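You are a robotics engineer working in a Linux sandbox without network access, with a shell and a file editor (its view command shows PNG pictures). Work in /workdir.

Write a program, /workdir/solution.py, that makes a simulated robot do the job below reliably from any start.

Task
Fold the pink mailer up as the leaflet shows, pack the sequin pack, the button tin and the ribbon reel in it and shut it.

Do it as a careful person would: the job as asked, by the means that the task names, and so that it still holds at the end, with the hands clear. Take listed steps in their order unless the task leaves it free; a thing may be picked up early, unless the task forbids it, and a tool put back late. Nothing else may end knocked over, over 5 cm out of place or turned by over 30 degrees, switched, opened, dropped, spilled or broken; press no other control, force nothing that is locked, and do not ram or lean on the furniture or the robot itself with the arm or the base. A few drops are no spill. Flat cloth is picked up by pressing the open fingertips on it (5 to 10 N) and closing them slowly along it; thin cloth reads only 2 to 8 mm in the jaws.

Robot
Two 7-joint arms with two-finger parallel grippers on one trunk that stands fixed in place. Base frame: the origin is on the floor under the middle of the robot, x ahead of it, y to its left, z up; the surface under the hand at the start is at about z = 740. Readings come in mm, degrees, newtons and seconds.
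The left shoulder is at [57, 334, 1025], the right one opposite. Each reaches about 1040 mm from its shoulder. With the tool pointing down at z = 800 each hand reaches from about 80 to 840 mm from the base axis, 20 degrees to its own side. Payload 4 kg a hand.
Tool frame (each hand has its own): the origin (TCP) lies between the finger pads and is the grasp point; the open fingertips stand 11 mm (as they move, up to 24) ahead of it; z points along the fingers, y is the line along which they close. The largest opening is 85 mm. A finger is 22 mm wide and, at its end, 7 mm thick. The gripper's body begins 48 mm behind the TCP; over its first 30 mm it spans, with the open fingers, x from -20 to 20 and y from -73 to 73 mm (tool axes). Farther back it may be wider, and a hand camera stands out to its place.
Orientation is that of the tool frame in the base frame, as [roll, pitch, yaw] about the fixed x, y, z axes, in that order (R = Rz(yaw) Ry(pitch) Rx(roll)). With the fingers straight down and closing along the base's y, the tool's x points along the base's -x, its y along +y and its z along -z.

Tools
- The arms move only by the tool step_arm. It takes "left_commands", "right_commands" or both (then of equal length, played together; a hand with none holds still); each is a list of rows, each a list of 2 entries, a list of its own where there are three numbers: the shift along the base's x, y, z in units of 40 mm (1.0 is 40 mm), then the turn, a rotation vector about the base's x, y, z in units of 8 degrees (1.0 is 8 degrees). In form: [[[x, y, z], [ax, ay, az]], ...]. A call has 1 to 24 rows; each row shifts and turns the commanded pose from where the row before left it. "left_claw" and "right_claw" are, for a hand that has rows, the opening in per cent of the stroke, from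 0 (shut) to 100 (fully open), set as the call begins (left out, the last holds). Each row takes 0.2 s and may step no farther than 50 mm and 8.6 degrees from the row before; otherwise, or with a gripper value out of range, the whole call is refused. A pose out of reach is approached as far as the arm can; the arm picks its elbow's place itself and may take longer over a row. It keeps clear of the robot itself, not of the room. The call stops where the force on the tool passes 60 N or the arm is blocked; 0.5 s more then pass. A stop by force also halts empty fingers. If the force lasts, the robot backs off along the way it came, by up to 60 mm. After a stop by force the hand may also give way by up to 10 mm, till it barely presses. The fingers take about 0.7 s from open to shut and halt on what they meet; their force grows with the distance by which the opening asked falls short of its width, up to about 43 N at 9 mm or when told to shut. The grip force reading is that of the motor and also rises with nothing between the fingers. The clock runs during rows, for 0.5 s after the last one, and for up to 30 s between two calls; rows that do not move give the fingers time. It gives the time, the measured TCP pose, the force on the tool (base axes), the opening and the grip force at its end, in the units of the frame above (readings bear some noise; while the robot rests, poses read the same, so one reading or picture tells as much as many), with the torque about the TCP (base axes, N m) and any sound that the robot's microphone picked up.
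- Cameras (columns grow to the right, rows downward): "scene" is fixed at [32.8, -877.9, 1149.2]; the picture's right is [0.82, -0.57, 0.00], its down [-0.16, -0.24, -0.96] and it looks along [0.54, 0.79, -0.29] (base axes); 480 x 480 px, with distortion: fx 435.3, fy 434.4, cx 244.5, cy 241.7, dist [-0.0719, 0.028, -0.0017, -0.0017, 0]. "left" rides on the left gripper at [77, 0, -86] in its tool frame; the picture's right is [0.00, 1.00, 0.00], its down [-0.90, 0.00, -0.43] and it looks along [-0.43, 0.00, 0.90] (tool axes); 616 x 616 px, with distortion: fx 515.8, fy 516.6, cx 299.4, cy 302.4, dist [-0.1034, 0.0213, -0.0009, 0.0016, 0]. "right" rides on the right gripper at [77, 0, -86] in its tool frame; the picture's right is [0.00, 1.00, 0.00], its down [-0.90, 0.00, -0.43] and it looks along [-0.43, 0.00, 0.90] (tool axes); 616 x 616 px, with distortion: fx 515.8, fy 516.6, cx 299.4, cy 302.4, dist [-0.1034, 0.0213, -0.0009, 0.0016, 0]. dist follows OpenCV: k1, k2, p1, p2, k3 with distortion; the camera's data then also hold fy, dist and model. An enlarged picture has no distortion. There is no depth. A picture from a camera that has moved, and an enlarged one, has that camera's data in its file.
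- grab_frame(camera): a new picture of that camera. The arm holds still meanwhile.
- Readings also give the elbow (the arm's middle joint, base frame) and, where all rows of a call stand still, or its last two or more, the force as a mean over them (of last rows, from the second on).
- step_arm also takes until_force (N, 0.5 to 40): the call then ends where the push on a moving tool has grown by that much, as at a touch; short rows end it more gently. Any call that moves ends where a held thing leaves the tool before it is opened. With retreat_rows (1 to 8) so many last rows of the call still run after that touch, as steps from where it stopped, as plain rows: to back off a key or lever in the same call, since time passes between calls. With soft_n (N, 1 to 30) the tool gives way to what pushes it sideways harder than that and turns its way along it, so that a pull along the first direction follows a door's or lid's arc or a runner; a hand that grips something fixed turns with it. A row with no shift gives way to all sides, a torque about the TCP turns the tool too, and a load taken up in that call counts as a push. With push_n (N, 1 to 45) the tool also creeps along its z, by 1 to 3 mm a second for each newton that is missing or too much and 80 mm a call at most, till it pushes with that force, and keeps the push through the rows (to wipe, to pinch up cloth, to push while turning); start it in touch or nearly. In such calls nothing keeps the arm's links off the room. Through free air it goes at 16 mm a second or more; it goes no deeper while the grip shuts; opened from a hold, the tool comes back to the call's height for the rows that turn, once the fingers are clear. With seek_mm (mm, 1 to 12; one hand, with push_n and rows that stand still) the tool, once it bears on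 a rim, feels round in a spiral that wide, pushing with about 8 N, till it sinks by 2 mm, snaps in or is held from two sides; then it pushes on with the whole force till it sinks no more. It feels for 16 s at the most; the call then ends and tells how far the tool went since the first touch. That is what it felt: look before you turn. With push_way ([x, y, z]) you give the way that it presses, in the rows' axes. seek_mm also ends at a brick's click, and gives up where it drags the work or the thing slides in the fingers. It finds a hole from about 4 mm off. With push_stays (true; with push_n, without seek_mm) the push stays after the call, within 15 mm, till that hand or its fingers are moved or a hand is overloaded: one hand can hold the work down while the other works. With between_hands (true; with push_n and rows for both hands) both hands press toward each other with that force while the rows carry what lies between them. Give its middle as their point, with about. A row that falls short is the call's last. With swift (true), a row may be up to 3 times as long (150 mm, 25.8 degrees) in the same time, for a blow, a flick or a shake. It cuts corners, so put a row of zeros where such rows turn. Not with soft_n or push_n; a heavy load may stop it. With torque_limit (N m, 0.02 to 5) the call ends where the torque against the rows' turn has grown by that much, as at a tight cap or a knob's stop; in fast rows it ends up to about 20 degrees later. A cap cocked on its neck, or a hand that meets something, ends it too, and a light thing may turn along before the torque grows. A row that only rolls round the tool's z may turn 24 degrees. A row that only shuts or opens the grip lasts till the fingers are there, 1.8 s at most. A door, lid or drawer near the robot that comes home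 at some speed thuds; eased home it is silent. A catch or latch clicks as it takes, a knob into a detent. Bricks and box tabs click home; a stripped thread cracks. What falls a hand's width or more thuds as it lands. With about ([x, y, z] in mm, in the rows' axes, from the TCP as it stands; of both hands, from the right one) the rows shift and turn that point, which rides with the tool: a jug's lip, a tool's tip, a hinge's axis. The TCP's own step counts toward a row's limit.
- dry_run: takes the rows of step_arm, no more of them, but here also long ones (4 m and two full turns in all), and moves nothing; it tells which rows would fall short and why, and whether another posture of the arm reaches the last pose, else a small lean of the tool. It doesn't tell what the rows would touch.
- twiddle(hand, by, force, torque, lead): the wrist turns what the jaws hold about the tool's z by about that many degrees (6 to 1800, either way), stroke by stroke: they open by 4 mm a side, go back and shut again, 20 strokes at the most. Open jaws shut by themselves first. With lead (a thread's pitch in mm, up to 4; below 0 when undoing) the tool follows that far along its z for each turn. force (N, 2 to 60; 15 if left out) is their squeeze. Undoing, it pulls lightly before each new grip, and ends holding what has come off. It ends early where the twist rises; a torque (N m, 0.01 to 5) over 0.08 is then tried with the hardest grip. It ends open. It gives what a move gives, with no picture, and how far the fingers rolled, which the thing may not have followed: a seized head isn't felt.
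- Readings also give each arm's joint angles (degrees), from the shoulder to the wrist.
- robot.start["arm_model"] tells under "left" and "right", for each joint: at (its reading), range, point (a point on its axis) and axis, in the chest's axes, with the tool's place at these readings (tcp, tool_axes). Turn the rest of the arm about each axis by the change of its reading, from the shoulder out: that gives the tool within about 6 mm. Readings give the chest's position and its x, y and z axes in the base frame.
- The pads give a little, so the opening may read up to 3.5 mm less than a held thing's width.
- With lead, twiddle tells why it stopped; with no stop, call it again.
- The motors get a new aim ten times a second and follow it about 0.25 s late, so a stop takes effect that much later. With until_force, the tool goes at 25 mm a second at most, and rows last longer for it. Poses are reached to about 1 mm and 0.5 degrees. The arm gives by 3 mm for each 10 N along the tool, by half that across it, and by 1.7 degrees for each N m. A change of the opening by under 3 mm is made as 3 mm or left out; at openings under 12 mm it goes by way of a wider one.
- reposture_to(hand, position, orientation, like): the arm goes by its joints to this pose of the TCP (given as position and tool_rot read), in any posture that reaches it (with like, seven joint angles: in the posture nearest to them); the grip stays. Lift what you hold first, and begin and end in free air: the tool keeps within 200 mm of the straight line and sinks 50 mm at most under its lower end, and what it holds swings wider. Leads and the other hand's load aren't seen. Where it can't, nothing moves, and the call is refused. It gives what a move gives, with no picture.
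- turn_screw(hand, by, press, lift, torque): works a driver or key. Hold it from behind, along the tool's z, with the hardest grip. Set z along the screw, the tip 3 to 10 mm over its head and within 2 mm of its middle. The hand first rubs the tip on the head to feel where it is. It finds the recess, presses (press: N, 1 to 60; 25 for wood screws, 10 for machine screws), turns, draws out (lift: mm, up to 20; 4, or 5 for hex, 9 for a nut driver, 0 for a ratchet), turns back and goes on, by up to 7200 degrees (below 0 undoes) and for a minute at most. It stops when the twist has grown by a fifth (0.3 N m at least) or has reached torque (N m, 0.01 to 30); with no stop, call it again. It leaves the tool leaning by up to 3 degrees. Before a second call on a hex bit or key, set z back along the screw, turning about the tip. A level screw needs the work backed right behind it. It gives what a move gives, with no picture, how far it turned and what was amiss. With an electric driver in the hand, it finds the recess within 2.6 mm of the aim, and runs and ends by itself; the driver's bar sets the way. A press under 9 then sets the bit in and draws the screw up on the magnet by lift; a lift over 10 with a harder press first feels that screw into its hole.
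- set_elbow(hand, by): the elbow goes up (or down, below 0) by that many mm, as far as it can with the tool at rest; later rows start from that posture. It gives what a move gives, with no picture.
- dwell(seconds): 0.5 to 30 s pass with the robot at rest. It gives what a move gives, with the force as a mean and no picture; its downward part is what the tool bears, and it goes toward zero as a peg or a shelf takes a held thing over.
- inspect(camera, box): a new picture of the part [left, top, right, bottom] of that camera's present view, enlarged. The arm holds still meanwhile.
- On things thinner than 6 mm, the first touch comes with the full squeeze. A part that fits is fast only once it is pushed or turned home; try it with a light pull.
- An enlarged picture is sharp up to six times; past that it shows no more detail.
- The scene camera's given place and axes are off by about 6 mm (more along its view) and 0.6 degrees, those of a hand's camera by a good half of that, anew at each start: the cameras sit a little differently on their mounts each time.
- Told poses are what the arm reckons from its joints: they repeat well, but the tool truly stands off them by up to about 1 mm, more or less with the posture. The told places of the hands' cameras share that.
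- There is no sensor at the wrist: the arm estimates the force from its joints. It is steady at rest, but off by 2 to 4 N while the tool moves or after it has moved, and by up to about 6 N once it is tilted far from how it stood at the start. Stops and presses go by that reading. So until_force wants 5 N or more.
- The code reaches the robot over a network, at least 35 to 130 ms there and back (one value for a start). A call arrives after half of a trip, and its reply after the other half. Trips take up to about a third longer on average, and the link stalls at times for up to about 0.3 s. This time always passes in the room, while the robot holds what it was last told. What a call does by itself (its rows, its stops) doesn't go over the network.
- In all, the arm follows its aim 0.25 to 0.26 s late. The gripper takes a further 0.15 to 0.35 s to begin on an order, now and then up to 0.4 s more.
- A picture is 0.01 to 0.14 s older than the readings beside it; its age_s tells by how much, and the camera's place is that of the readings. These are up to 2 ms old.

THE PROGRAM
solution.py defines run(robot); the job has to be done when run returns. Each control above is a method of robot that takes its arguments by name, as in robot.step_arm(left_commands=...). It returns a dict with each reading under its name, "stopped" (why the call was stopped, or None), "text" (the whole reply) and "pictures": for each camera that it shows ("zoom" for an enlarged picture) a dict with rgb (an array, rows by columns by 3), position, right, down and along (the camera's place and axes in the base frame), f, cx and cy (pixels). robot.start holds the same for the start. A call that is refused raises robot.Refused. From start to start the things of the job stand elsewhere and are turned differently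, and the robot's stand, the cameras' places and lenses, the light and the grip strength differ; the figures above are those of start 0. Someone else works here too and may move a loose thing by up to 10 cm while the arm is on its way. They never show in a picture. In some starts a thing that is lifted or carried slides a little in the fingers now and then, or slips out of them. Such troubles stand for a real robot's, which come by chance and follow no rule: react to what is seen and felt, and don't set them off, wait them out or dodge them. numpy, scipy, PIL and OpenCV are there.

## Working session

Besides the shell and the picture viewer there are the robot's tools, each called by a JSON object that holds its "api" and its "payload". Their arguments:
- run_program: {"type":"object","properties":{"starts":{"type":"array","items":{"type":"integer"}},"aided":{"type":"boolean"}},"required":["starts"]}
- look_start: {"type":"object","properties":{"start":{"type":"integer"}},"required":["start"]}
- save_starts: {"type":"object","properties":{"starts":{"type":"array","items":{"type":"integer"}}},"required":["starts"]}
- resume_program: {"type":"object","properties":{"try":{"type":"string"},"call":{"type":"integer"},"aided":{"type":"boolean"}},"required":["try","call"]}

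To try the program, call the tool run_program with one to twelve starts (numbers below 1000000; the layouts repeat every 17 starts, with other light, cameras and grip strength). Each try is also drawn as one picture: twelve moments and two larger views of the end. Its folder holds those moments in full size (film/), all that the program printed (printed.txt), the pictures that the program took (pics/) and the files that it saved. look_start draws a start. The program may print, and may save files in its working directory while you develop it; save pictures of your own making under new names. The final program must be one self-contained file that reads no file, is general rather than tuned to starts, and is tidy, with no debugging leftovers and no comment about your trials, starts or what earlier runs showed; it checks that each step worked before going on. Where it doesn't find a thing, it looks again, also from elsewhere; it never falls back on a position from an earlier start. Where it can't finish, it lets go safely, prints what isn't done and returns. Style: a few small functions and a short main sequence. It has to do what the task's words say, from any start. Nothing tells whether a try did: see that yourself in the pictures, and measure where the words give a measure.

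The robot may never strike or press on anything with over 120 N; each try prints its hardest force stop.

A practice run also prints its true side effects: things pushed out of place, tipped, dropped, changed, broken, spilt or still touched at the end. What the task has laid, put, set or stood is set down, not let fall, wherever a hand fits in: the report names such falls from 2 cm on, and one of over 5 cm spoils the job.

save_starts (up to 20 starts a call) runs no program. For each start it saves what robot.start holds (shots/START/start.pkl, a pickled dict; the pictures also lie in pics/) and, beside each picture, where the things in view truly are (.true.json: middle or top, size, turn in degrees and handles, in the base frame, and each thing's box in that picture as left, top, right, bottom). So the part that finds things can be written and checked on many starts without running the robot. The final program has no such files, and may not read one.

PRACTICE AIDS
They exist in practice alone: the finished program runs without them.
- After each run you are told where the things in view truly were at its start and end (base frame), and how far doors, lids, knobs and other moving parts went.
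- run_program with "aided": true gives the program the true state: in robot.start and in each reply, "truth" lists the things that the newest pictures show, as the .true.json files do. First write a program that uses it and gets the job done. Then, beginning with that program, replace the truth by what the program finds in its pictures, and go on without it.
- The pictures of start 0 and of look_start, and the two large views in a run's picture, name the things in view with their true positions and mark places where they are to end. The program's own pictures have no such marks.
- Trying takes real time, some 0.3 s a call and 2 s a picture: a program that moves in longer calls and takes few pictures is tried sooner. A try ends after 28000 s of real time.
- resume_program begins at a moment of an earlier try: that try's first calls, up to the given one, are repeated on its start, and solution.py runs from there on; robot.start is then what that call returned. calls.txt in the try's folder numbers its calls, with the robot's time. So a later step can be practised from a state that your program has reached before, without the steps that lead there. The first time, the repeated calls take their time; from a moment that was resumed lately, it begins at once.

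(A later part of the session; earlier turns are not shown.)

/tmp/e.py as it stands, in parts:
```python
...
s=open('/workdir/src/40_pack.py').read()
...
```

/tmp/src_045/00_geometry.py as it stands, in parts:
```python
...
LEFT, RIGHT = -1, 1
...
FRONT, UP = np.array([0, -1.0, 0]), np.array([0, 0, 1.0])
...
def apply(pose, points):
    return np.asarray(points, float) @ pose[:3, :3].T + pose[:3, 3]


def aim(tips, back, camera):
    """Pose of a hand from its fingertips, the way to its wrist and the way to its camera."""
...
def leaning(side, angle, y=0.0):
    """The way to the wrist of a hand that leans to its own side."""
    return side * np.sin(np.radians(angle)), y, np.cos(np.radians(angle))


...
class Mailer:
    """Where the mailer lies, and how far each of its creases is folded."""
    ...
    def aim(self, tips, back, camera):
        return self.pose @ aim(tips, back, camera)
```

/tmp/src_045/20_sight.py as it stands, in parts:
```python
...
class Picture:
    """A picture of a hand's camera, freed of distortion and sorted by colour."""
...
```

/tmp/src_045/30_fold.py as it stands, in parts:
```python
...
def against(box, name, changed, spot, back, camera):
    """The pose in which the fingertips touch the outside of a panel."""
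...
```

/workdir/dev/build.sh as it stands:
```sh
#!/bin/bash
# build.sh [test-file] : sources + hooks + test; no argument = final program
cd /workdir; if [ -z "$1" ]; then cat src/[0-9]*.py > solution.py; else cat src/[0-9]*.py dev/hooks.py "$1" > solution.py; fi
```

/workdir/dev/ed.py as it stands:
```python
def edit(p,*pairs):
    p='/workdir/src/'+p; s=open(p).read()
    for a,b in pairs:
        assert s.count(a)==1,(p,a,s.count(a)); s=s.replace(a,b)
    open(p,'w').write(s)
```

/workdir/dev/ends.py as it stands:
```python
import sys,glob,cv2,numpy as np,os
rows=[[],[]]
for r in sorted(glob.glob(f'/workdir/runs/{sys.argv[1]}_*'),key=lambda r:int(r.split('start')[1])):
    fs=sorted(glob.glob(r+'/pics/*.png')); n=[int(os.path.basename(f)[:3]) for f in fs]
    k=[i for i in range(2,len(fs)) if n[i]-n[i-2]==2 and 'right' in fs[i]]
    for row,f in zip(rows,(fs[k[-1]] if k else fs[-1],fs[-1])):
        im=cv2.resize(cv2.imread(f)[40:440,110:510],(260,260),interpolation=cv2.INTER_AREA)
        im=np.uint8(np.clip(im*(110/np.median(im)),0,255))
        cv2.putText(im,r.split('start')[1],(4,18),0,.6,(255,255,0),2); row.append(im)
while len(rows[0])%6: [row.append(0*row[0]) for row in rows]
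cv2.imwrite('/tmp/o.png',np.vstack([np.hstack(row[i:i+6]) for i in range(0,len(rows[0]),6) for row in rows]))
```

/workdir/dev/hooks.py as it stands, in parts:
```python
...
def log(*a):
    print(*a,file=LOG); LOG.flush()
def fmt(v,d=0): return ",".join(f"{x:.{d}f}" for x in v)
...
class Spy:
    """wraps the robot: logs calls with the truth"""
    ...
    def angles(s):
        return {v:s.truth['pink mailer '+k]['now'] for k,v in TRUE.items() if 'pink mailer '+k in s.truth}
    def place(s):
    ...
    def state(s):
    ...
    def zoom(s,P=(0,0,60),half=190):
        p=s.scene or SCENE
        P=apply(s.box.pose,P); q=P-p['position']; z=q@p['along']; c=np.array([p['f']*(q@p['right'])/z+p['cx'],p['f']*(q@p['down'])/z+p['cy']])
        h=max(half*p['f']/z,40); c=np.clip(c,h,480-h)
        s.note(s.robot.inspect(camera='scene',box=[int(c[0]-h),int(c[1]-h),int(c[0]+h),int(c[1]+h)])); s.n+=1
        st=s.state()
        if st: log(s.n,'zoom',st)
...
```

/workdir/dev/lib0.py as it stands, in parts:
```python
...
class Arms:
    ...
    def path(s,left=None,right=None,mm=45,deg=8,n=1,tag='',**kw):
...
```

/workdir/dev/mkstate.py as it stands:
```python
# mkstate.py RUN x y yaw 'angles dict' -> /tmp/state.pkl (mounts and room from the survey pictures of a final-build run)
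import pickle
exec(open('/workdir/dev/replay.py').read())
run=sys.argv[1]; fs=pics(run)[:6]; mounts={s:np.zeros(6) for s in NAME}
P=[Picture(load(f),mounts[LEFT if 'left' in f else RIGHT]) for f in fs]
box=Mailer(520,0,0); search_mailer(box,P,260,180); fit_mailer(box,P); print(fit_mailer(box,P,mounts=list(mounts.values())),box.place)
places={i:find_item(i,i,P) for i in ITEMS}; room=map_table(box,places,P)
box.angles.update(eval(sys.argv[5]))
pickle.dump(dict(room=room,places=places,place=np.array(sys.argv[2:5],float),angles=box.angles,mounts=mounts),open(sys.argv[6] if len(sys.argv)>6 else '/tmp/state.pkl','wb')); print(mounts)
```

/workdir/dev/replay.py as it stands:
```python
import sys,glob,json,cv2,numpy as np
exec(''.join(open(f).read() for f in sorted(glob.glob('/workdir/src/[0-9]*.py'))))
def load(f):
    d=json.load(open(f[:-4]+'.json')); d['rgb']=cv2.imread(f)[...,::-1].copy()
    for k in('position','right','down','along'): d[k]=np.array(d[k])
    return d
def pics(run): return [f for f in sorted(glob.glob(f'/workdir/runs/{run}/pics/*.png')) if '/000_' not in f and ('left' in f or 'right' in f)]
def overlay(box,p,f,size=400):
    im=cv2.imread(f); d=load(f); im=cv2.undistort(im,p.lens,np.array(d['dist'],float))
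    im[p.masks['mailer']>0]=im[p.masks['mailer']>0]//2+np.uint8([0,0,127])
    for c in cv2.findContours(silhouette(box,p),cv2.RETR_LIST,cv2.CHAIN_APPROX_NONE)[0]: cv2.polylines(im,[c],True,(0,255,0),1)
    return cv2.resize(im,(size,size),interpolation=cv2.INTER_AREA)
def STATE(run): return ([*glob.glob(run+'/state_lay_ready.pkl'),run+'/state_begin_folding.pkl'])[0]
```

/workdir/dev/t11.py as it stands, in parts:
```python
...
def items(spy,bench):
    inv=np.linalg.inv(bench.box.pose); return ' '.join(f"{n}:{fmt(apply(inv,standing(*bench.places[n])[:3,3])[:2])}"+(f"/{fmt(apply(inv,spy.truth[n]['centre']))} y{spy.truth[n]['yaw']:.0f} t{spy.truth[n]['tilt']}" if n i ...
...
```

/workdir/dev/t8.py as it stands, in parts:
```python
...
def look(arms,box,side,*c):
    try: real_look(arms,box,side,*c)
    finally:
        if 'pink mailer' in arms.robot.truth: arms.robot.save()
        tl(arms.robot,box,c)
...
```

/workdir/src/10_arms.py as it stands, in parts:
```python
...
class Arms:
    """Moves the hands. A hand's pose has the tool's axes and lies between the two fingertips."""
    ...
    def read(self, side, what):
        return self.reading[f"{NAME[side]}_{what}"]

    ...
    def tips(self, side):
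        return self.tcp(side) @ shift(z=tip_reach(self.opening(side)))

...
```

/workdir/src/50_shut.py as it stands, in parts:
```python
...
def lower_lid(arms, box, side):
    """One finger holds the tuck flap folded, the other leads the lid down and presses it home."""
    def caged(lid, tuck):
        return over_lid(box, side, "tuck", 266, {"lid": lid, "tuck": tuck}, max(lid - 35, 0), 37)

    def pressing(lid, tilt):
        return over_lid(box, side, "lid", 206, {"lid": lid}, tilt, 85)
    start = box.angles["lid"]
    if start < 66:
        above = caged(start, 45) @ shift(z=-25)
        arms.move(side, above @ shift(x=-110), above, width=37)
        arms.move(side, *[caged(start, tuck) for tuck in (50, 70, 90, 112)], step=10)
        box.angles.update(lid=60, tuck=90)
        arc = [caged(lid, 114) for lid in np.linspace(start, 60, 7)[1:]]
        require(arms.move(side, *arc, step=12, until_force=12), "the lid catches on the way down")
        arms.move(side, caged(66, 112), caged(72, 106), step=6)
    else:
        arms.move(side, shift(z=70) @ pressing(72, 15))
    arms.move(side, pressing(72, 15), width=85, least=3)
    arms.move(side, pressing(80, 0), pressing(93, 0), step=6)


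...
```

```bash
cd /workdir; awk '/STAGE shut_lid/{f=1} f' runs/049_start59/log.txt | grep -v " rest " | cut -c1-200
```

```text
STAGE shut_lid after call 22
23 look 
  SEEN 480,134,-86 err 1.3,2.7,-0.2 lid=0/1 tuck=53/52
24 pin_wall t701 r(101,-9,72) F-1,1,1 w5.9 
25 pin_wall t702 r(95,-8,62) F8,-5,27 M480,137,741,-86,0
26 look 
  SEEN 479,138,-85 err -0.6,1.6,0.7 lid=-1/1
27 fold_wing t705 l(-160,85,134) F1,2,-2 w0.0 
28 fold_wing t709 l(-65,30,103) F-0,-3,-1 Lw=136
29 fold_wing t714 
30 fold_wing t716 l(-106,29,102) F1,0,-2 Lw=78
31 fold_wing t717 l(-165,23,140) F1,4,-1 M480,138,741,-86,0 lid=-1
34 look 
  SEEN 479,139,-85 err -0.8,1.6,0.3 Lw=83/78
35 ease_off t722 r(98,-10,84) F-1,2,-1  stopped in row 2 (right hand): the held thing left the tool; the commanded pose is now the measured one
39 pin_wall t731 l(-101,-10,73) F-1,2,-0 w5.9 
40 pin_wall t733 l(-95,-9,62) F-10,-2,30 Lt=93
41 look 
  SEEN 482,139,-86 err 2.0,1.5,0.0 lid=-1/-1
42 fold_wing t735 r(159,87,134) F-1,0,1 w0.0 Li=87
43 fold_wing t739 r(64,35,104) F-0,-1,2 M480,137,741,-86,0 lid=-3 Rw=152
44 fold_wing t744 
45 fold_wing t746 r(106,32,104) F-2,1,1 M480,136,741,-86,0 Rw=88
46 fold_wing t748 r(165,25,140) F-2,0,1 lid=-1 Lt=94
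50 look 
  SEEN 482,138,-86 err 2.1,2.0,-0.4 Rw=88/88
51 ease_off t753 l(-94,-14,85) F-0,1,-2 M480,135,741,-86,0 Lt=93
55 pin_wall t762 l(-101,-10,73) F-0,1,-1 w5.6 
56 pin_wall t764 l(-95,-9,62) F-9,-5,27 
57 look 
  SEEN 482,137,-86 err 2.2,1.6,-0.6
58 lower_lid t767 r(-10,60,226) F0,0,-1 w36.7 
59 lower_lid t769 r(-12,51,175) F0,-1,6 lid=3 tuck=99
60 lower_lid t773 l(-96,-8,63) F0,1,1 r(-11,7,147) F1,-0,4 M480,134,741,-86,0 B=91 lid=19 tuck=112 Lw=77 stopped in row 8 (right hand): the force on the tool changed by as much as was asked; the comma
FAILED shut_lid Failed('the lid catches on the way down')
61 let_go t774 l(-97,-8,62) F-1,1,-0 w30.8 M480,134,741,-87,0 Lw=93
62 let_go t776 l(-172,-8,162) F0,1,-2 Lw=78
63 let_go t777 r(-11,8,145) F1,-0,3 w62.8 lid=16 tuck=106
64 let_go t779 r(-10,4,274) F0,-0,-2 M480,133,741,-87,0 lid=7 tuck=65
72 look t792 r(209,-30,354) F-1,1,0 
73 look 
  SEEN 483,134,-87 err 2.7,0.5,-0.6 lid=20/7 tuck=56/65
74 pin_wall t796 l(-101,-10,72) F1,1,-2 w6.5 
75 pin_wall t798 l(-96,-10,62) F-11,-6,28 Lt=94
76 look 
  SEEN 483,133,-87 err 2.7,0.2,-0.7 lid=20/7
77 lower_lid t801 r(-10,32,216) F1,1,-1 w36.7 
78 lower_lid t803 r(-10,30,161) F-0,-1,3 lid=9 tuck=113
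79 lower_lid t806 l(-95,-9,62) F0,2,2 r(-10,10,142) F-1,0,2 M479,132,741,-88,0 lid=17 tuck=124 stopped in row 8 (right hand): the force on the tool changed by as much as was asked; the commanded pose 
FAILED shut_lid Failed('the lid catches on the way down')
80 let_go t807 r(-10,11,141) F-2,0,-1 w62.5 lid=8 tuck=70
81 let_go t808 r(-10,-5,271) F-1,-0,-1 M478,132,741,-88,0
82 let_go t810 l(-96,-10,61) F0,3,0 w31.7 lid=6 Lw=81
83 let_go t811 l(-172,-10,161) F1,-0,-1 M479,132,741,-88,0 Lw=78
91 look t825 r(210,-25,354) F-1,1,-1 
92 look 
  SEEN 480,133,-89 err 1.4,0.7,-0.6 lid=22/6 tuck=58/70
93 pin_wall t829 l(-101,-10,72) F-0,-1,-2 w7.2 
94 pin_wall t831 l(-95,-10,61) F-8,-1,27 
95 look 
  SEEN 481,132,-89 err 1.7,0.1,-0.6 lid=22/6 tuck=58/70
96 lower_lid t834 r(-10,37,217) F1,1,-0 w37.3 
97 lower_lid t836 r(-11,35,161) F0,-1,4 M479,131,741,-88,0 lid=7 tuck=117
98 lower_lid t839 l(-95,-10,62) F1,1,2 r(-9,10,139) F0,0,2 M475,130,741,-90,0 lid=17 tuck=128 stopped in row 7 (right hand): the force on the tool changed by as much as was asked; the commanded pose n
FAILED shut_lid Failed('the lid catches on the way down')
99 let_go t841 l(-95,-10,60) F-1,-2,-2 w32.4 M475,132,742,-91,1 lid=16 Lw=96
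100 let_go t842 l(-171,-10,161) F0,2,-1 M472,132,741,-90,0 Lw=78
101 let_go t844 r(-11,10,138) F-0,0,0 w64.1 M473,132,741,-90,0 lid=8 tuck=76
102 let_go t845 r(-10,-15,266) F-0,1,-1 M472,132,741,-90,0
109 look 
  SEEN 473,134,-90 err 1.3,1.8,-0.4 lid=28/7 tuck=83/76
110 pin_wall t860 l(-100,-10,72) F0,3,-1 w6.5 
111 pin_wall t861 l(-93,-9,62) F-6,-2,27 M473,130,741,-90,0
112 look 
  SEEN 475,132,-91 err 2.0,1.6,-0.4 B=78/91 lid=28/7
113 lower_lid t864 r(-10,32,214) F1,1,-1 w37.3 
114 lower_lid t867 r(-10,33,158) F1,-2,4 tuck=119
115 lower_lid t870 l(-95,-11,63) F-3,1,2 r(-9,10,137) F1,-0,3 M470,130,741,-91,0 lid=18 tuck=129 stopped in row 5 (right hand): the force on the tool changed by as much as was asked; the commanded pos
FAILED shut_lid Failed('the lid catches on the way down')
116 let_go t871 l(-95,-12,59) F-1,-2,-5 w30.8 r(-9,12,140) F0,2,4 M468,130,742,-93,0 lid=14 tuck=132 Lw=87
117 let_go t873 l(-170,-11,162) F0,-1,-2 r(-10,9,137) F-0,1,2 M464,131,741,-93,0 lid=15 tuck=133 Lw=78
118 let_go t874 r(-10,9,137) F-1,0,-0 w62.8 lid=8 tuck=78
119 let_go t875 r(-10,-20,263) F-0,0,-1 
126 look 
  SEEN 466,132,-94 err 1.8,1.4,-0.3 lid=13/8 tuck=92/78
127 pin_wall t889 r(100,-10,72) F-0,1,1 w6.5 
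128 pin_wall t891 r(93,-10,62) F9,-2,28 M465,137,741,-93,0 Rt=91
129 look 
  SEEN 465,138,-93 err -0.2,1.5,0.2 lid=7/7 tuck=92/78
130 fold_wing t894 l(-161,78,138) F-2,1,-1 w0.0 
131 fold_wing t898 l(-59,31,100) F-1,-0,0 M466,137,741,-93,0 lid=4 Lw=150
132 fold_wing t903 M466,137,741,-94,0 Lw=149
133 fold_wing t905 l(-106,24,98) F-1,1,-1 Lw=88
134 fold_wing t906 l(-165,17,135) F-1,-0,-1 
137 look 
  SEEN 466,139,-93 err -0.2,1.3,0.7 tuck=92/78 Lw=90/88
138 ease_off t912 r(98,-12,84) F-1,1,0  stopped in row 2 (right hand): the held thing left the tool; the commanded pose is now the measured one
142 pin_wall t920 l(-100,-10,72) F-2,1,-0 w5.9 
143 pin_wall t922 l(-95,-10,62) F-9,-3,27 
144 look 
  SEEN 467,139,-94 err 1.4,1.4,0.0 lid=6/4 tuck=92/78
145 fold_wing t924 r(160,84,137) F-1,-0,0 w0.0 
146 fold_wing t928 r(64,30,100) F2,-1,2 M466,137,741,-94,0 lid=3 Rw=150
147 fold_wing t934 
148 fold_wing t935 r(106,28,101) F-1,-1,-0 M467,137,741,-94,0 lid=4 Rw=89
149 fold_wing t936 r(165,21,137) F-1,-0,0 B=90
153 look 
  SEEN 468,138,-94 err 1.1,1.7,0.0 tuck=92/78 Rw=87/89
154 ease_off t942 l(-92,-14,84) F0,2,-3 M466,134,741,-93,0
158 pin_wall t952 l(-101,-10,72) F-1,2,-1 w6.8 
159 pin_wall t953 l(-96,-9,61) F-8,-4,25 M467,134,741,-93,0 Lt=93
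160 look 
  SEEN 468,136,-93 err 1.5,1.7,-0.1 tuck=92/78
161 lower_lid t956 r(-9,48,224) F-0,1,0 w37.3 
162 lower_lid t959 r(-10,42,167) F-0,-1,2 tuck=109
163 lower_lid t963 r(-10,-26,103) F0,-0,3 B=91 lid=54 tuck=116 Lw=89
164 lower_lid t965 r(-9,-36,84) F1,1,2 M467,133,741,-93,0 lid=67 tuck=110
165 lower_lid t966 r(-10,-59,83) F-0,1,2 w85.1 tuck=104
166 lower_lid t968 r(-10,-67,64) F-1,-0,2 lid=89 tuck=90
167 shut_lid t972 
168 ease_off t972 r(-9,-66,98) F0,1,-2 
172 ease_off t978 l(-96,-9,83) F-1,2,-1 
178 look 
  SEEN 466,134,-93 err -0.9,1.4,0.1 lid=91/89 tuck=90/90
  ITEMS sequin pack:-56,-148/-1,33,11 y87 t0 button tin:234,-39/-57,-10,11 y22 t0 ribbon reel:573,10/22,-19,11 y-157 t0
END 178 21 cpu s
```

```bash
cd /workdir; python3 - <<'E'
import sys; sys.path.insert(0,'dev')
from ed import edit
edit('50_shut.py',
('''        box.angles.update(lid=60, tuck=90)
        arc =''','''        box.angles["tuck"] = 66
        arc ='''),
('''"the lid catches on the way down")
''','''"the lid catches on the way down")
        box.angles.update(lid=55, tuck=80)
'''))
E
dev/build.sh dev/t11.py
```

```text
(no output)
```

{"api": "resume_program", "payload": {"try": "045_start59", "call": 392, "aided": true}}

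```text
start 59: the program ran to its end; ended at 890 s after 123 calls; force stops 0; side effects: none; picture: runs/050_start59/film.png
truly, at the start (base frame, mm): pink mailer middle [564.0, 41.0, 741.0], turned 11.0 degrees; sequin pack middle [321.0, 197.0, 748.0], turned 119.0 degrees; pink mailer inside top [563.0, 45.0, 743.0], turned 11.0 degrees; button tin middle [415.0, -100.0, 748.0], turned -73.0 degrees; ribbon reel middle [446.0, -438.0, 748.0], turned -155.0 degrees; pink mailer lid middle [530.0, 218.0, 741.0], turned to -0.0 degrees (shut 90.0, open 0.0); pink mailer left lid wing middle [421.0, 197.0, 741.0], turned to 0.0 degrees (shut 90.0, open 0.0); pink mailer tuck flap middle [514.0, 301.0, 741.0], turned to -0.0 degrees (shut 90.0, open 0.0); pink mailer back wall middle [547.0, 130.0, 741.0], turned to -0.0 degrees (shut 90.0, open 0.0); pink mailer left back ear middle [428.0, 106.0, 741.0], turned to 0.0 degrees (shut 90.0, open 0.0); pink mailer right lid wing middle [638.0, 239.0, 741.0], turned to 0.0 degrees (shut 90.0, open 0.0); pink mailer left front ear middle [462.0, -69.0, 741.0], turned to -0.0 degrees (shut 90.0, open 0.0); pink mailer right back ear middle [666.0, 152.0, 741.0], turned to 0.0 degrees (shut 90.0, open 0.0); pink mailer front wall middle [581.0, -47.0, 741.0], turned to 0.0 degrees (shut 90.0, open 0.0); pink mailer left outer wall middle [436.0, 17.0, 741.0], turned to -0.0 degrees (shut 90.0, open 0.0); pink mailer left wall top middle [402.0, 10.0, 741.0], turned to 0.0 degrees (shut 90.0, open 0.0)
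truly, at the end (base frame, mm): pink mailer middle [481.0, 138.0, 741.0], turned -88.0 degrees; pink mailer right wall top middle [484.0, 42.0, 804.0], turned to 91.0 degrees (shut 90.0, open 0.0); pink mailer left wall top middle [477.0, 233.0, 804.0], turned to 92.9 degrees (shut 90.0, open 0.0); pink mailer right lid wing middle [484.0, 50.0, 780.0], turned to 89.0 degrees (shut 90.0, open 0.0); pink mailer right outer wall middle [484.0, 39.0, 773.0], turned to 89.6 degrees (shut 90.0, open 0.0); pink mailer left outer wall middle [477.0, 236.0, 773.0], turned to 89.6 degrees (shut 90.0, open 0.0); pink mailer left lid wing middle [477.0, 225.0, 780.0], turned to 89.0 degrees (shut 90.0, open 0.0); pink mailer right inner wall middle [484.0, 46.0, 773.0], turned to 88.3 degrees (shut 90.0, open 0.0); pink mailer left inner wall middle [477.0, 229.0, 773.0], turned to 86.4 degrees (shut 90.0, open 0.0); pink mailer lid middle [481.0, 138.0, 803.0], turned to 90.2 degrees (shut 90.0, open 0.0); pink mailer tuck flap middle [424.0, 135.0, 774.0], turned to 89.4 degrees (shut 90.0, open 0.0); pink mailer front wall middle [421.0, 135.0, 773.0], turned to 89.3 degrees (shut 90.0, open 0.0); pink mailer back wall middle [539.0, 140.0, 773.0], turned to 91.1 degrees (shut 90.0, open 0.0); leaflet middle [725.0, -395.0, 873.0], turned -92.0 degrees
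truly, parts that move: pink mailer lid turns from 90 (shut) to 0 (open) degrees: -0 at the start, -3.2 to 90.2 on the way, 90.2 at the end; pink mailer left lid wing turns from 90 (shut) to 0 (open) degrees: 0 at the start, 0 to 151.5 on the way, 89 at the end; pink mailer tuck flap turns from 90 (shut) to 0 (open) degrees: -0 at the start, -0.8 to 114.1 on the way, 89.4 at the end; pink mailer back wall turns from 90 (shut) to 0 (open) degrees: -0 at the start, -0 to 91.2 on the way, 91.1 at the end; pink mailer left back ear turns from 90 (shut) to 0 (open) degrees: 0 at the start, 0 to 90.2 on the way, 89.5 at the end; pink mailer right lid wing turns from 90 (shut) to 0 (open) degrees: 0 at the start, 0 to 153.3 on the way, 89 at the end; pink mailer left front ear turns from 90 (shut) to 0 (open) degrees: -0 at the start, -0 to 90.2 on the way, 89.5 at the end; pink mailer right back ear turns from 90 (shut) to 0 (open) degrees: 0 at the start, 0 to 90 on the way, 90 at the end
The mailer is folded, packed and shut.
```

```bash
cd /workdir; awk '/lower_lid/{f=1} f' runs/050_start59/log.txt | grep -v " rest " | cut -c1-160; python3 dev/ends.py 045
```

```text
58 lower_lid t767 r(-10,60,226) F-0,1,-2 w37.6 M479,136,741,-86,0
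59 lower_lid t769 r(-11,50,174) F0,-1,6 M480,136,741,-86,0 lid=2 tuck=100
60 lower_lid t773 l(-95,-9,63) F-1,0,3 r(-10,8,148) F2,-0,3 M479,136,741,-86,0 B=91 lid=18 tuck=113 Lt=93 Li=86 Lw=77 stopped in row 8 (right hand): the force o
FAILED shut_lid Failed('the lid catches on the way down')
61 let_go t774 l(-96,-9,62) F-1,2,-1 w31.7 M478,135,741,-88,0 Lw=95 stopped in row 3 (right hand): the held thing left the tool; the commanded pose is now the m
62 let_go t776 l(-172,-9,162) F2,2,-1 M477,135,741,-88,0 Lw=78
63 let_go t777 r(-10,8,148) F1,0,2 w63.2 lid=16 tuck=105
64 let_go t778 r(-10,4,277) F-1,-1,-1 lid=6 tuck=64
71 look 
  SEEN 479,137,-88 err 1.8,1.7,-0.2 lid=8/6 tuck=67/64
72 pin_wall t793 r(101,-10,72) F-1,2,0 w7.2 
73 pin_wall t795 r(94,-8,62) F8,-2,25 M478,140,741,-88,0
74 look 
  SEEN 478,142,-88 err 0.1,1.9,0.1 lid=7/6
75 fold_wing t798 l(-160,80,138) F-0,2,-0 w0.0 M478,141,741,-88,0
76 fold_wing t802 l(-59,32,99) F-0,0,-1 M479,141,741,-88,0 lid=3 Lw=152
77 fold_wing t808 Lw=150
78 fold_wing t809 l(-106,24,98) F1,2,-2 Lw=88
79 fold_wing t811 l(-164,18,135) F1,0,-0 
82 look 
  SEEN 478,143,-87 err -0.8,1.8,0.6 Lw=89/88
83 ease_off t815 r(99,-10,84) F-2,2,-1  stopped in row 2 (right hand): the held thing left the tool; the commanded pose is now the measured one
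87 pin_wall t825 l(-102,-10,72) F1,1,-2 w5.9 
88 pin_wall t826 l(-96,-11,62) F-10,-5,29 
89 look 
  SEEN 480,143,-88 err 1.2,1.6,0.3 lid=4/4
90 fold_wing t829 r(160,83,136) F-1,-0,0 w0.0 
91 fold_wing t833 r(64,30,101) F0,-1,1 Rw=150
92 fold_wing t838 M480,140,741,-88,0 Rw=149
93 fold_wing t840 r(106,27,100) F-1,0,2 Rw=89
94 fold_wing t841 r(165,21,138) F-1,1,0 B=90
98 look 
  SEEN 481,142,-88 err 1.3,1.6,-0.1 Rw=86/89
99 ease_off t846 l(-95,-14,84) F0,2,-1 M480,139,741,-88,0
103 pin_wall t855 l(-101,-11,72) F0,-0,-0 w5.6 
104 pin_wall t857 l(-96,-10,62) F-10,-3,28 
105 look 
  SEEN 481,141,-88 err 1.2,1.4,-0.1
106 lower_lid t860 r(-10,48,225) F0,2,-1 w37.3 
107 lower_lid t862 r(-10,42,169) F0,-0,3 lid=6 tuck=105
108 lower_lid t867 r(-10,-28,101) F-1,0,2 lid=56 tuck=112
109 lower_lid t869 r(-10,-37,82) F0,0,2 B=91 lid=69 tuck=107
110 lower_lid t871 r(-10,-62,82) F0,0,-0 w85.1 M480,138,741,-88,0 lid=74 tuck=102
111 lower_lid t872 r(-10,-67,63) F-0,1,1 lid=90 tuck=90
112 shut_lid t876 
113 ease_off t877 r(-10,-67,97) F-0,0,-1 M481,138,741,-88,0
117 ease_off t882 l(-93,-10,84) F2,3,-2 
123 look 
  SEEN 480,139,-88 err -0.8,1.0,0.3 lid=91/90 tuck=90/89
  ITEMS sequin pack:-65,-157/-2,33,11 y93 t0 button tin:233,-74/-56,-12,11 y28 t0 ribbon reel:576,-56/21,-19,11 y-152 t0
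END 123 12 cpu s
```

View /tmp/o.png

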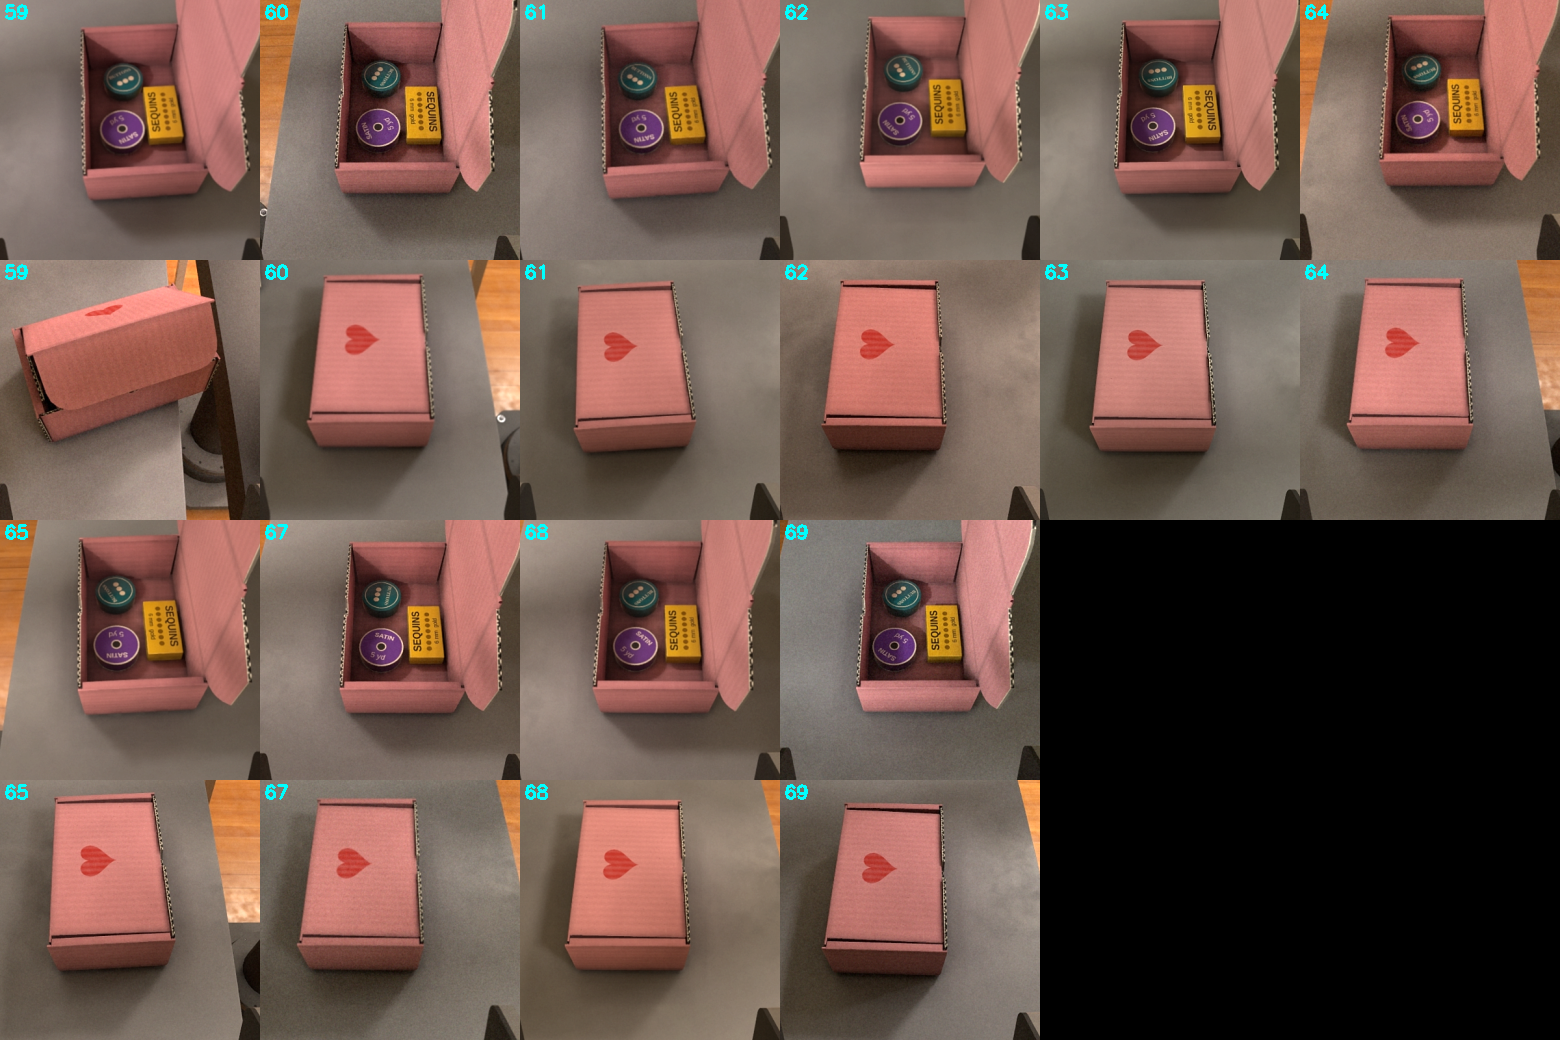

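```bash
cd /workdir; python3 - <<'E'
import sys; sys.path.insert(0,'dev')
from ed import edit
edit('50_shut.py',('pressing(93, 0)','pressing(95, 0)'))
E
python3 - <<'E'
import itertools
for r in ('045_start69','045_start67','034_start51'):
    L=[l.split() for l in open(f'/workdir/runs/{r}/calls.txt')]
    print(r); s=''
    for l in L[:260]:
        k=l[3]; s+={'step_arm':'.','grab_frame':f'[{l[0]}]','dwell':'D','reposture_to':'r'}[k]
    print(s)
E
cat runs/045_start69/printed.txt
```

```text
045_start69
.r[3][4].[6][7].[9][10]..r[14]......r[22]..r..[28].......D...r.....r[47][48]..[51].......D..r...r..[69]..[72].....D....r...r..[90]..[93]..D....D....[106]...r..[113]..D....D....r[127].....[133]...............r..[152].......D...r[165]...[169].[171]....[176]...[180]..........D.....D...r......[208].......D...[220]...r[225]..[228]..........D.....D...r...r.[255].....
045_start67
.r[3][4].[6][7].[9][10].[12]...........[24].....[30]..r..[36].......D...r.....r[55][56]..[59].......D..r...r..[77]..[80].....D....r...r..[98]..[101]..D....D....[114]...r..[121]..D....D....r[135].....[141].......D...r[154]...[158].[160]....[165]...[169]..........D.....D...r......[197].......D...[209]...r[214]..[217]..........D.....D...r...r.[244]....[249].........r.
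034_start51
.rr[4][5].[7][8].[10][11].[13]...........[25].....[31]..r..[37].......D...r.....r[56][57]..[60].......D..r...r..[78]..[81].....D....r...r..[99]..[102]..D....D....[115]...r..[122]..D....D....r[136].....[142]...............r..[161].......D...r[174]...[178].[180]....[185]...[189]..........D.....D...r......[217].......D...[229]...r[234]..[237]..........D.....D...r..
The mailer is folded, packed and shut.
```

```bash
cd /workdir; sed -n 127,152p runs/045_start69/calls.txt | tr '\n' ';'; echo; sed -n 136,161p runs/034_start51/calls.txt | tr '\n' ';'; echo; sed -n 135,155p runs/045_start67/calls.txt | tr '\n' ';'; echo; ls runs/045_start69/pics | grep png | sed -n 18,26p
python3 dev/mkstate.py 045_start69 478 122 -90 "{**{f'{n} {p}':82 for n in ('left','right') for p in ('front ear','back ear')},'front':84,'back':84,'tuck':0,'left wing':4}" /workdir/dev/state69.pkl
```

```text
127 261.0 s grab_frame;128 262.6 s step_arm;129 266.2 s step_arm;130 267.6 s step_arm;131 271.4 s step_arm;132 272.8 s step_arm;133 272.9 s grab_frame;134 275.8 s step_arm;135 277.0 s step_arm;136 278.2 s step_arm;137 279.5 s step_arm;138 281.9 s step_arm;139 283.9 s step_arm;140 287.2 s step_arm;141 289.2 s step_arm;142 290.5 s step_arm;143 293.0 s step_arm;144 294.2 s step_arm;145 297.4 s step_arm;146 298.9 s step_arm;147 300.3 s step_arm;148 301.8 s step_arm;149 303.3 s reposture_to;150 307.1 s step_arm;151 308.6 s step_arm;152 308.7 s grab_frame;
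136 267.5 s grab_frame;137 269.0 s step_arm;138 272.6 s step_arm;139 273.9 s step_arm;140 277.5 s step_arm;141 278.9 s step_arm;142 279.0 s grab_frame;143 282.0 s step_arm;144 283.2 s step_arm;145 284.4 s step_arm;146 285.6 s step_arm;147 288.0 s step_arm;148 290.0 s step_arm;149 293.2 s step_arm;150 295.2 s step_arm;151 296.4 s step_arm;152 298.4 s step_arm;153 299.6 s step_arm;154 302.8 s step_arm;155 304.1 s step_arm;156 305.3 s step_arm;157 306.6 s step_arm;158 308.1 s reposture_to;159 311.8 s step_arm;160 313.2 s step_arm;161 313.3 s grab_frame;
135 259.5 s grab_frame;136 261.0 s step_arm;137 264.6 s step_arm;138 265.9 s step_arm;139 269.4 s step_arm;140 270.8 s step_arm;141 270.8 s grab_frame;142 273.4 s step_arm;143 274.6 s step_arm;144 275.8 s step_arm;145 276.9 s step_arm;146 279.3 s step_arm;147 281.4 s step_arm;148 284.8 s step_arm;149 287.3 s dwell;150 289.0 s step_arm;151 290.8 s step_arm;152 292.3 s step_arm;153 293.8 s reposture_to;154 294.0 s grab_frame;155 295.4 s step_arm;
114_left.png
117_left.png
133_left.png
141_right.png
157_right.png
164_right.png
186_right.png
200_right.png
204_right.png
0.956838905775076 [551.21477232  77.08791089 165.23769775]
{-1: array([ 1.66442648, -1.55715496,  1.95634932,  0.1913088 ,  0.0354147 ,
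       -0.06178115]), 1: array([-0.90118413, -0.62046843, -0.96238801,  0.20524115,  0.02745671,
        0.5757566 ])}
```

```bash
cd /workdir; cat > /tmp/v4.py <<'E'
import pickle
exec(open('/workdir/dev/replay.py').read())
st=pickle.load(open('/workdir/dev/state69.pkl','rb'))
fs=pics('045_start69'); L=[l.split() for l in open('/workdir/runs/045_start69/calls.txt') if 'grab' in l]
m={int(l[0]):f for l,f in zip(L,fs)}
box=Mailer(478,122,-90); box.angles=dict(st['angles'])
class A:
    def picture(s,side): 
        s.p=Picture(load(s.f),st['mounts'][side]); return s.p
    def move(s,*a,**k): print('MOVE')
a=A(); ims=[]
for n,cre in ((127,('right front ear','right back ear')),(133,('right outer',)),(152,('right outer',)),(165,('right outer',))):
    a.f=m[n]; look(a,box,LEFT if 'left' in a.f else RIGHT,*cre)
    print(n,a.f,box.place.round(1),{k:round(box.angles[k],1) for k in('front','back',*cre)}); ims.append(cv2.resize(cv2.imread(a.f)[:400,100:500],(400,400)))
    if n==127: st['place']=box.place.copy(); st['angles']=dict(box.angles); pickle.dump(st,open('/workdir/dev/state69.pkl','wb'))
cv2.imwrite('/tmp/o.png',np.hstack(ims))
E
python3 /tmp/v4.py; echo "G.update(skip='raise_side 1',stop='close_side 1',state='/workdir/dev/state69.pkl')" > dev/resume.txt; dev/build.sh dev/t8.py
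```

```text
127 /workdir/runs/045_start69/pics/157_right.png [472.8 121.6 -91.3] {'front': np.float64(82.0), 'back': np.float64(80.6), 'right front ear': np.float64(81.5), 'right back ear': np.float64(81.0)}
133 /workdir/runs/045_start69/pics/164_right.png [472.6 121.7 -91.2] {'front': np.float64(82.2), 'back': np.float64(80.5), 'right outer': np.float64(2.0)}
152 /workdir/runs/045_start69/pics/186_right.png [473.6 128.2 -91.3] {'front': np.float64(80.9), 'back': np.float64(76.6), 'right outer': np.float64(32.0)}
165 /workdir/runs/045_start69/pics/200_right.png [474.4 128.  -91.3] {'front': np.float64(80.3), 'back': np.float64(75.7), 'right outer': np.float64(45.8)}
```

View /tmp/o.png

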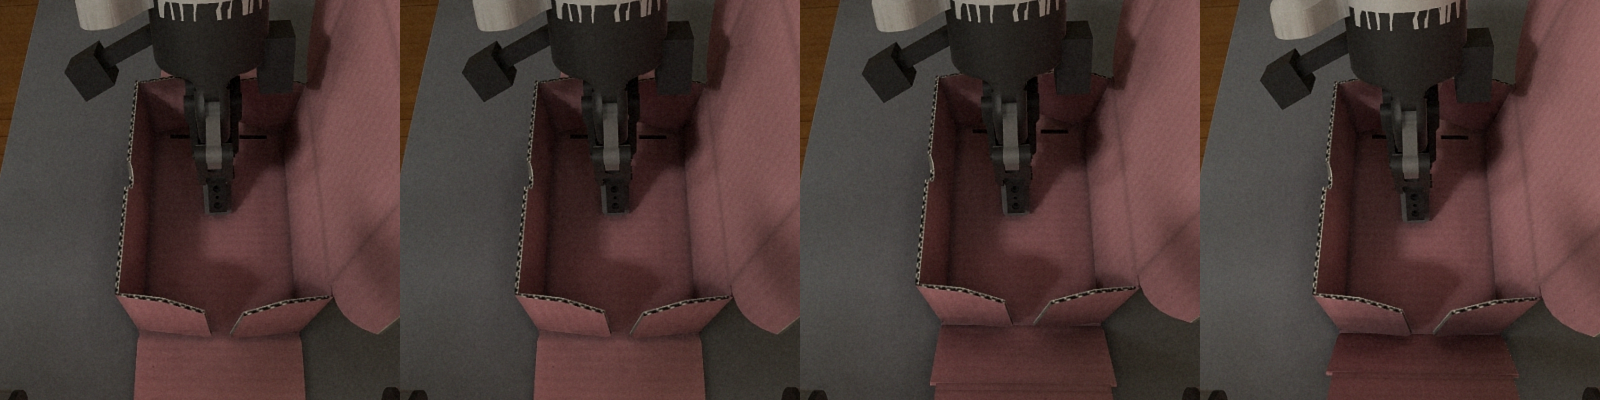

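{"api": "resume_program", "payload": {"try": "045_start69", "call": 130, "aided": true}}

```text
start 69: the program ran to its end; ended at 304 s after 19 calls; force stops 0; side effects: none; picture: runs/051_start69/film.png
truly, at the start (base frame, mm): pink mailer middle [551.0, 77.0, 741.0], turned 165.0 degrees; sequin pack middle [450.0, 492.0, 748.0], turned -110.0 degrees; pink mailer inside top [550.0, 73.0, 743.0], turned 165.0 degrees; button tin middle [433.0, -359.0, 748.0], turned -130.0 degrees; ribbon reel middle [392.0, -248.0, 748.0], turned 143.0 degrees; pink mailer lid middle [505.0, -96.0, 741.0], turned to -0.0 degrees (shut 90.0, open 0.0); pink mailer tuck flap middle [483.0, -179.0, 741.0], turned to -0.0 degrees (shut 90.0, open 0.0); pink mailer left lid wing middle [612.0, -125.0, 741.0], turned to 0.0 degrees (shut 90.0, open 0.0); pink mailer right front ear middle [456.0, 194.0, 741.0], turned to -0.0 degrees (shut 90.0, open 0.0); pink mailer back wall middle [528.0, -10.0, 741.0], turned to -0.0 degrees (shut 90.0, open 0.0); pink mailer right lid wing middle [398.0, -69.0, 741.0], turned to 0.0 degrees (shut 90.0, open 0.0); pink mailer front wall middle [574.0, 164.0, 741.0], turned to 0.0 degrees (shut 90.0, open 0.0); pink mailer left back ear middle [645.0, -40.0, 741.0], turned to 0.0 degrees (shut 90.0, open 0.0); pink mailer right outer wall middle [425.0, 110.0, 741.0], turned to -0.0 degrees (shut 90.0, open 0.0); pink mailer right wall top middle [391.0, 119.0, 741.0], turned to 0.0 degrees (shut 90.0, open 0.0); leaflet middle [770.0, -274.0, 873.0], turned -93.0 degrees
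truly, at the end (base frame, mm): pink mailer middle [472.0, 122.0, 741.0], turned -91.0 degrees; sequin pack middle [450.0, 492.0, 748.0], turned -110.0 degrees; pink mailer inside top [476.0, 122.0, 743.0], turned -91.0 degrees; button tin middle [433.0, -359.0, 748.0], turned -130.0 degrees; ribbon reel middle [392.0, -248.0, 748.0], turned 143.0 degrees; pink mailer right inner wall middle [469.0, -47.0, 814.0], turned to 0.6 degrees (shut 90.0, open 0.0); pink mailer right lid wing middle [556.0, 10.0, 860.0], turned to 0.2 degrees (shut 90.0, open 0.0); pink mailer left lid wing middle [558.0, 231.0, 860.0], turned to 4.4 degrees (shut 90.0, open 0.0); pink mailer right wall top middle [470.0, -23.0, 789.0], turned to -0.4 degrees (shut 90.0, open 0.0); pink mailer right outer wall middle [470.0, 2.0, 764.0], turned to 45.6 degrees (shut 90.0, open 0.0); pink mailer left front ear middle [436.0, 222.0, 775.0], turned to 81.2 degrees (shut 90.0, open 0.0); pink mailer right front ear middle [432.0, 24.0, 775.0], turned to 81.6 degrees (shut 90.0, open 0.0); pink mailer left inner wall middle [476.0, 321.0, 742.0], turned to -0.0 degrees (shut 90.0, open 0.0); pink mailer right back ear middle [511.0, 22.0, 777.0], turned to 79.5 degrees (shut 90.0, open 0.0); pink mailer left back ear middle [515.0, 221.0, 777.0], turned to 80.2 degrees (shut 90.0, open 0.0); pink mailer left wall top middle [475.0, 287.0, 742.0], turned to -0.0 degrees (shut 90.0, open 0.0)
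truly, parts that move: pink mailer lid turns from 90 (shut) to 0 (open) degrees: -0 at the start, -0.2 to 3.3 on the way, 0.8 at the end; pink mailer tuck flap turns from 90 (shut) to 0 (open) degrees: -0 at the start, -0 to 0.1 on the way, 0.1 at the end; pink mailer left lid wing turns from 90 (shut) to 0 (open) degrees: 0 at the start, -11.3 to 98.1 on the way, 4.4 at the end; pink mailer right front ear turns from 90 (shut) to 0 (open) degrees: -0 at the start, -24.7 to 142 on the way, 81.6 at the end; pink mailer back wall turns from 90 (shut) to 0 (open) degrees: -0 at the start, -0 to 80.4 on the way, 76.7 at the end; pink mailer right lid wing turns from 90 (shut) to 0 (open) degrees: 0 at the start, 0 to 0.2 on the way, 0.2 at the end; pink mailer front wall turns from 90 (shut) to 0 (open) degrees: 0 at the start, 0 to 145.3 on the way, 81.1 at the end; pink mailer left back ear turns from 90 (shut) to 0 (open) degrees: 0 at the start, -13 to 139.6 on the way, 80.2 at the end
The mailer is folded, packed and shut.
```

```bash
cd /workdir; grep -v " rest " runs/051_start69/log.txt | cut -c1-260
```

```text
STAGE raise_side 1 after call 0
1 pin t271 l(-11,-4,21) F-1,-1,1 w0.0 r(210,-11,235) F-0,2,-1 M472,122,741,-91,0 F=82 B=80 Lw=4 Lfe=81 Lbe=80 Rfe=82 Rbe=80
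2 pin t273 l(-11,-3,3) F-4,-6,33 
3 look 
  SEEN 473,122,-91 err 0.8,-0.4,-0.1 Ro=2/0
4 pry t275 r(254,-1,21) F-1,1,-2 w20.0 Rt=1
5 pry t277 r(246,-1,1) F1,-1,0 
6 pry t278 r(240,-1,1) F12,2,2 
7 pry t279 r(240,-1,11) F10,2,-1 Rt=5 Ri=5
8 pry t282 r(232,1,9) F6,0,-0 Rt=9 Ri=9
9 pry t284 r(213,0,34) F1,2,-2 Rt=11 Ri=10 Ro=16
10 raise_side t288 r(109,1,48) F0,3,-2 F=81 B=77 Rt=-0 Ri=1 Ro=88 Rfe=89 Rbe=89
11 raise_side t290 
12 raise_side t292 r(264,0,86) F-0,2,-1 Ro=46 Rfe=82 Rbe=80
16 look 
  SEEN 473,122,-91 err 0.5,-0.3,-0.2 Ro=46/46
17 ease_off t299 l(-11,-4,24) F1,1,0 M472,122,741,-91,0
END 19 2 cpu s
```

```bash
cd /workdir; cat > dev/t12.py <<'E'
import pickle
def run(robot):
    spy=Spy(robot); spy.Refused=robot.Refused; st=pickle.load(open('/workdir/dev/state69.pkl','rb'))
    arms=Arms(spy); arms.mounts=st['mounts']; box=Mailer(472.6,121.7,-91.2); spy.box=box; box.angles=st['angles']
    side=RIGHT; outer='right outer'
    arms.width[RIGHT]=23-3.3
    log(spy.state(),fmt(apply(np.linalg.inv(box.pose),arms.tips(RIGHT)[:3,3]),1))
    path=[*[box.aim((side * x, 0, z), leaning(side, 40), UP) for x, z in ((200, 50), (182, 66), (158, 70))],
              *[against(box, outer, {outer: angle}, (side * x, 0), leaning(side, 40), UP) for angle, x in ((72, 150), (80,147), (88, 145))]]
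    try:
        for p in path:
            arms.move(side,p,step=12); spy.zoom((100,0,40),110)
    except Failed as e: log(repr(e)); spy.zoom((100,0,40),110)
SCENE=pickle.load(open('/workdir/shots/1/start.pkl','rb'))['pictures']['scene']
SCENE=(lambda d:{k:np.array(v) if isinstance(v,list) else v for k,v in d.items()})(__import__('json').load(open('/workdir/runs/045_start69/pics/000_scene.json')))
E
ls runs/045_start69/pics | head -4; dev/build.sh dev/t12.py
```

```text
000_left.json
000_left.png
000_right.json
000_right.png
```

{"api": "resume_program", "payload": {"try": "045_start69", "call": 139, "aided": true}}

```text
start 69: the program ran to its end; ended at 293 s after 12 calls; force stops 0; side effects: trim mailer is still touched; trim mailer right side is still touched; picture: runs/052_start69/film.png
truly, at the start (base frame, mm): pink mailer middle [551.0, 77.0, 741.0], turned 165.0 degrees; sequin pack middle [450.0, 492.0, 748.0], turned -110.0 degrees; pink mailer inside top [550.0, 73.0, 743.0], turned 165.0 degrees; button tin middle [433.0, -359.0, 748.0], turned -130.0 degrees; ribbon reel middle [392.0, -248.0, 748.0], turned 143.0 degrees; pink mailer lid middle [505.0, -96.0, 741.0], turned to -0.0 degrees (shut 90.0, open 0.0); pink mailer tuck flap middle [483.0, -179.0, 741.0], turned to -0.0 degrees (shut 90.0, open 0.0); pink mailer left lid wing middle [612.0, -125.0, 741.0], turned to 0.0 degrees (shut 90.0, open 0.0); pink mailer right front ear middle [456.0, 194.0, 741.0], turned to -0.0 degrees (shut 90.0, open 0.0); pink mailer back wall middle [528.0, -10.0, 741.0], turned to -0.0 degrees (shut 90.0, open 0.0); pink mailer right lid wing middle [398.0, -69.0, 741.0], turned to 0.0 degrees (shut 90.0, open 0.0); pink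 mailer front wall middle [574.0, 164.0, 741.0], turned to 0.0 degrees (shut 90.0, open 0.0); pink mailer left back ear middle [645.0, -40.0, 741.0], turned to 0.0 degrees (shut 90.0, open 0.0); pink mailer right outer wall middle [425.0, 110.0, 741.0], turned to -0.0 degrees (shut 90.0, open 0.0); pink mailer right wall top middle [391.0, 119.0, 741.0], turned to 0.0 degrees (shut 90.0, open 0.0); leaflet middle [770.0, -274.0, 873.0], turned -93.0 degrees
truly, at the end (base frame, mm): pink mailer middle [472.0, 122.0, 741.0], turned -91.0 degrees; sequin pack middle [450.0, 492.0, 748.0], turned -110.0 degrees; pink mailer inside top [476.0, 122.0, 743.0], turned -91.0 degrees; button tin middle [433.0, -359.0, 748.0], turned -130.0 degrees; ribbon reel middle [392.0, -248.0, 748.0], turned 143.0 degrees; pink mailer right wall top middle [470.0, 21.0, 808.0], turned to -0.4 degrees (shut 90.0, open 0.0); pink mailer right outer wall middle [470.0, 22.0, 773.0], turned to 88.0 degrees (shut 90.0, open 0.0); pink mailer right inner wall middle [470.0, 20.0, 842.0], turned to 0.7 degrees (shut 90.0, open 0.0); pink mailer right front ear middle [433.0, 27.0, 775.0], turned to 89.1 degrees (shut 90.0, open 0.0); pink mailer right back ear middle [511.0, 26.0, 777.0], turned to 88.9 degrees (shut 90.0, open 0.0); pink mailer front wall middle [408.0, 123.0, 772.0], turned to 81.1 degrees (shut 90.0, open 0.0); pink mailer back wall middle [539.0, 121.0, 772.0], turned to 76.7 degrees (shut 90.0, open 0.0); pink mailer left front ear middle [436.0, 221.0, 775.0], turned to 81.2 degrees (shut 90.0, open 0.0); pink mailer left back ear middle [515.0, 220.0, 777.0], turned to 80.2 degrees (shut 90.0, open 0.0); pink mailer right lid wing middle [556.0, 10.0, 860.0], turned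 to 0.2 degrees (shut 90.0, open 0.0); pink mailer left outer wall middle [475.0, 252.0, 742.0], turned to 0.0 degrees (shut 90.0, open 0.0)
truly, parts that move: pink mailer lid turns from 90 (shut) to 0 (open) degrees: -0 at the start, -0 to 0.8 on the way, 0.8 at the end; pink mailer tuck flap turns from 90 (shut) to 0 (open) degrees: -0 at the start, -0 to 0.1 on the way, 0.1 at the end; pink mailer left lid wing turns from 90 (shut) to 0 (open) degrees: 0 at the start, 0 to 4.3 on the way, 4.3 at the end; pink mailer right front ear turns from 90 (shut) to 0 (open) degrees: -0 at the start, -0 to 89.1 on the way, 89.1 at the end; pink mailer back wall turns from 90 (shut) to 0 (open) degrees: -0 at the start, -0 to 79.7 on the way, 76.7 at the end; pink mailer right lid wing turns from 90 (shut) to 0 (open) degrees: 0 at the start, 0 to 0.2 on the way, 0.2 at the end; pink mailer front wall turns from 90 (shut) to 0 (open) degrees: 0 at the start, 0 to 82.3 on the way, 81.1 at the end; pink mailer left back ear turns from 90 (shut) to 0 (open) degrees: 0 at the start, 0 to 80.3 on the way, 80.2 at the end
```

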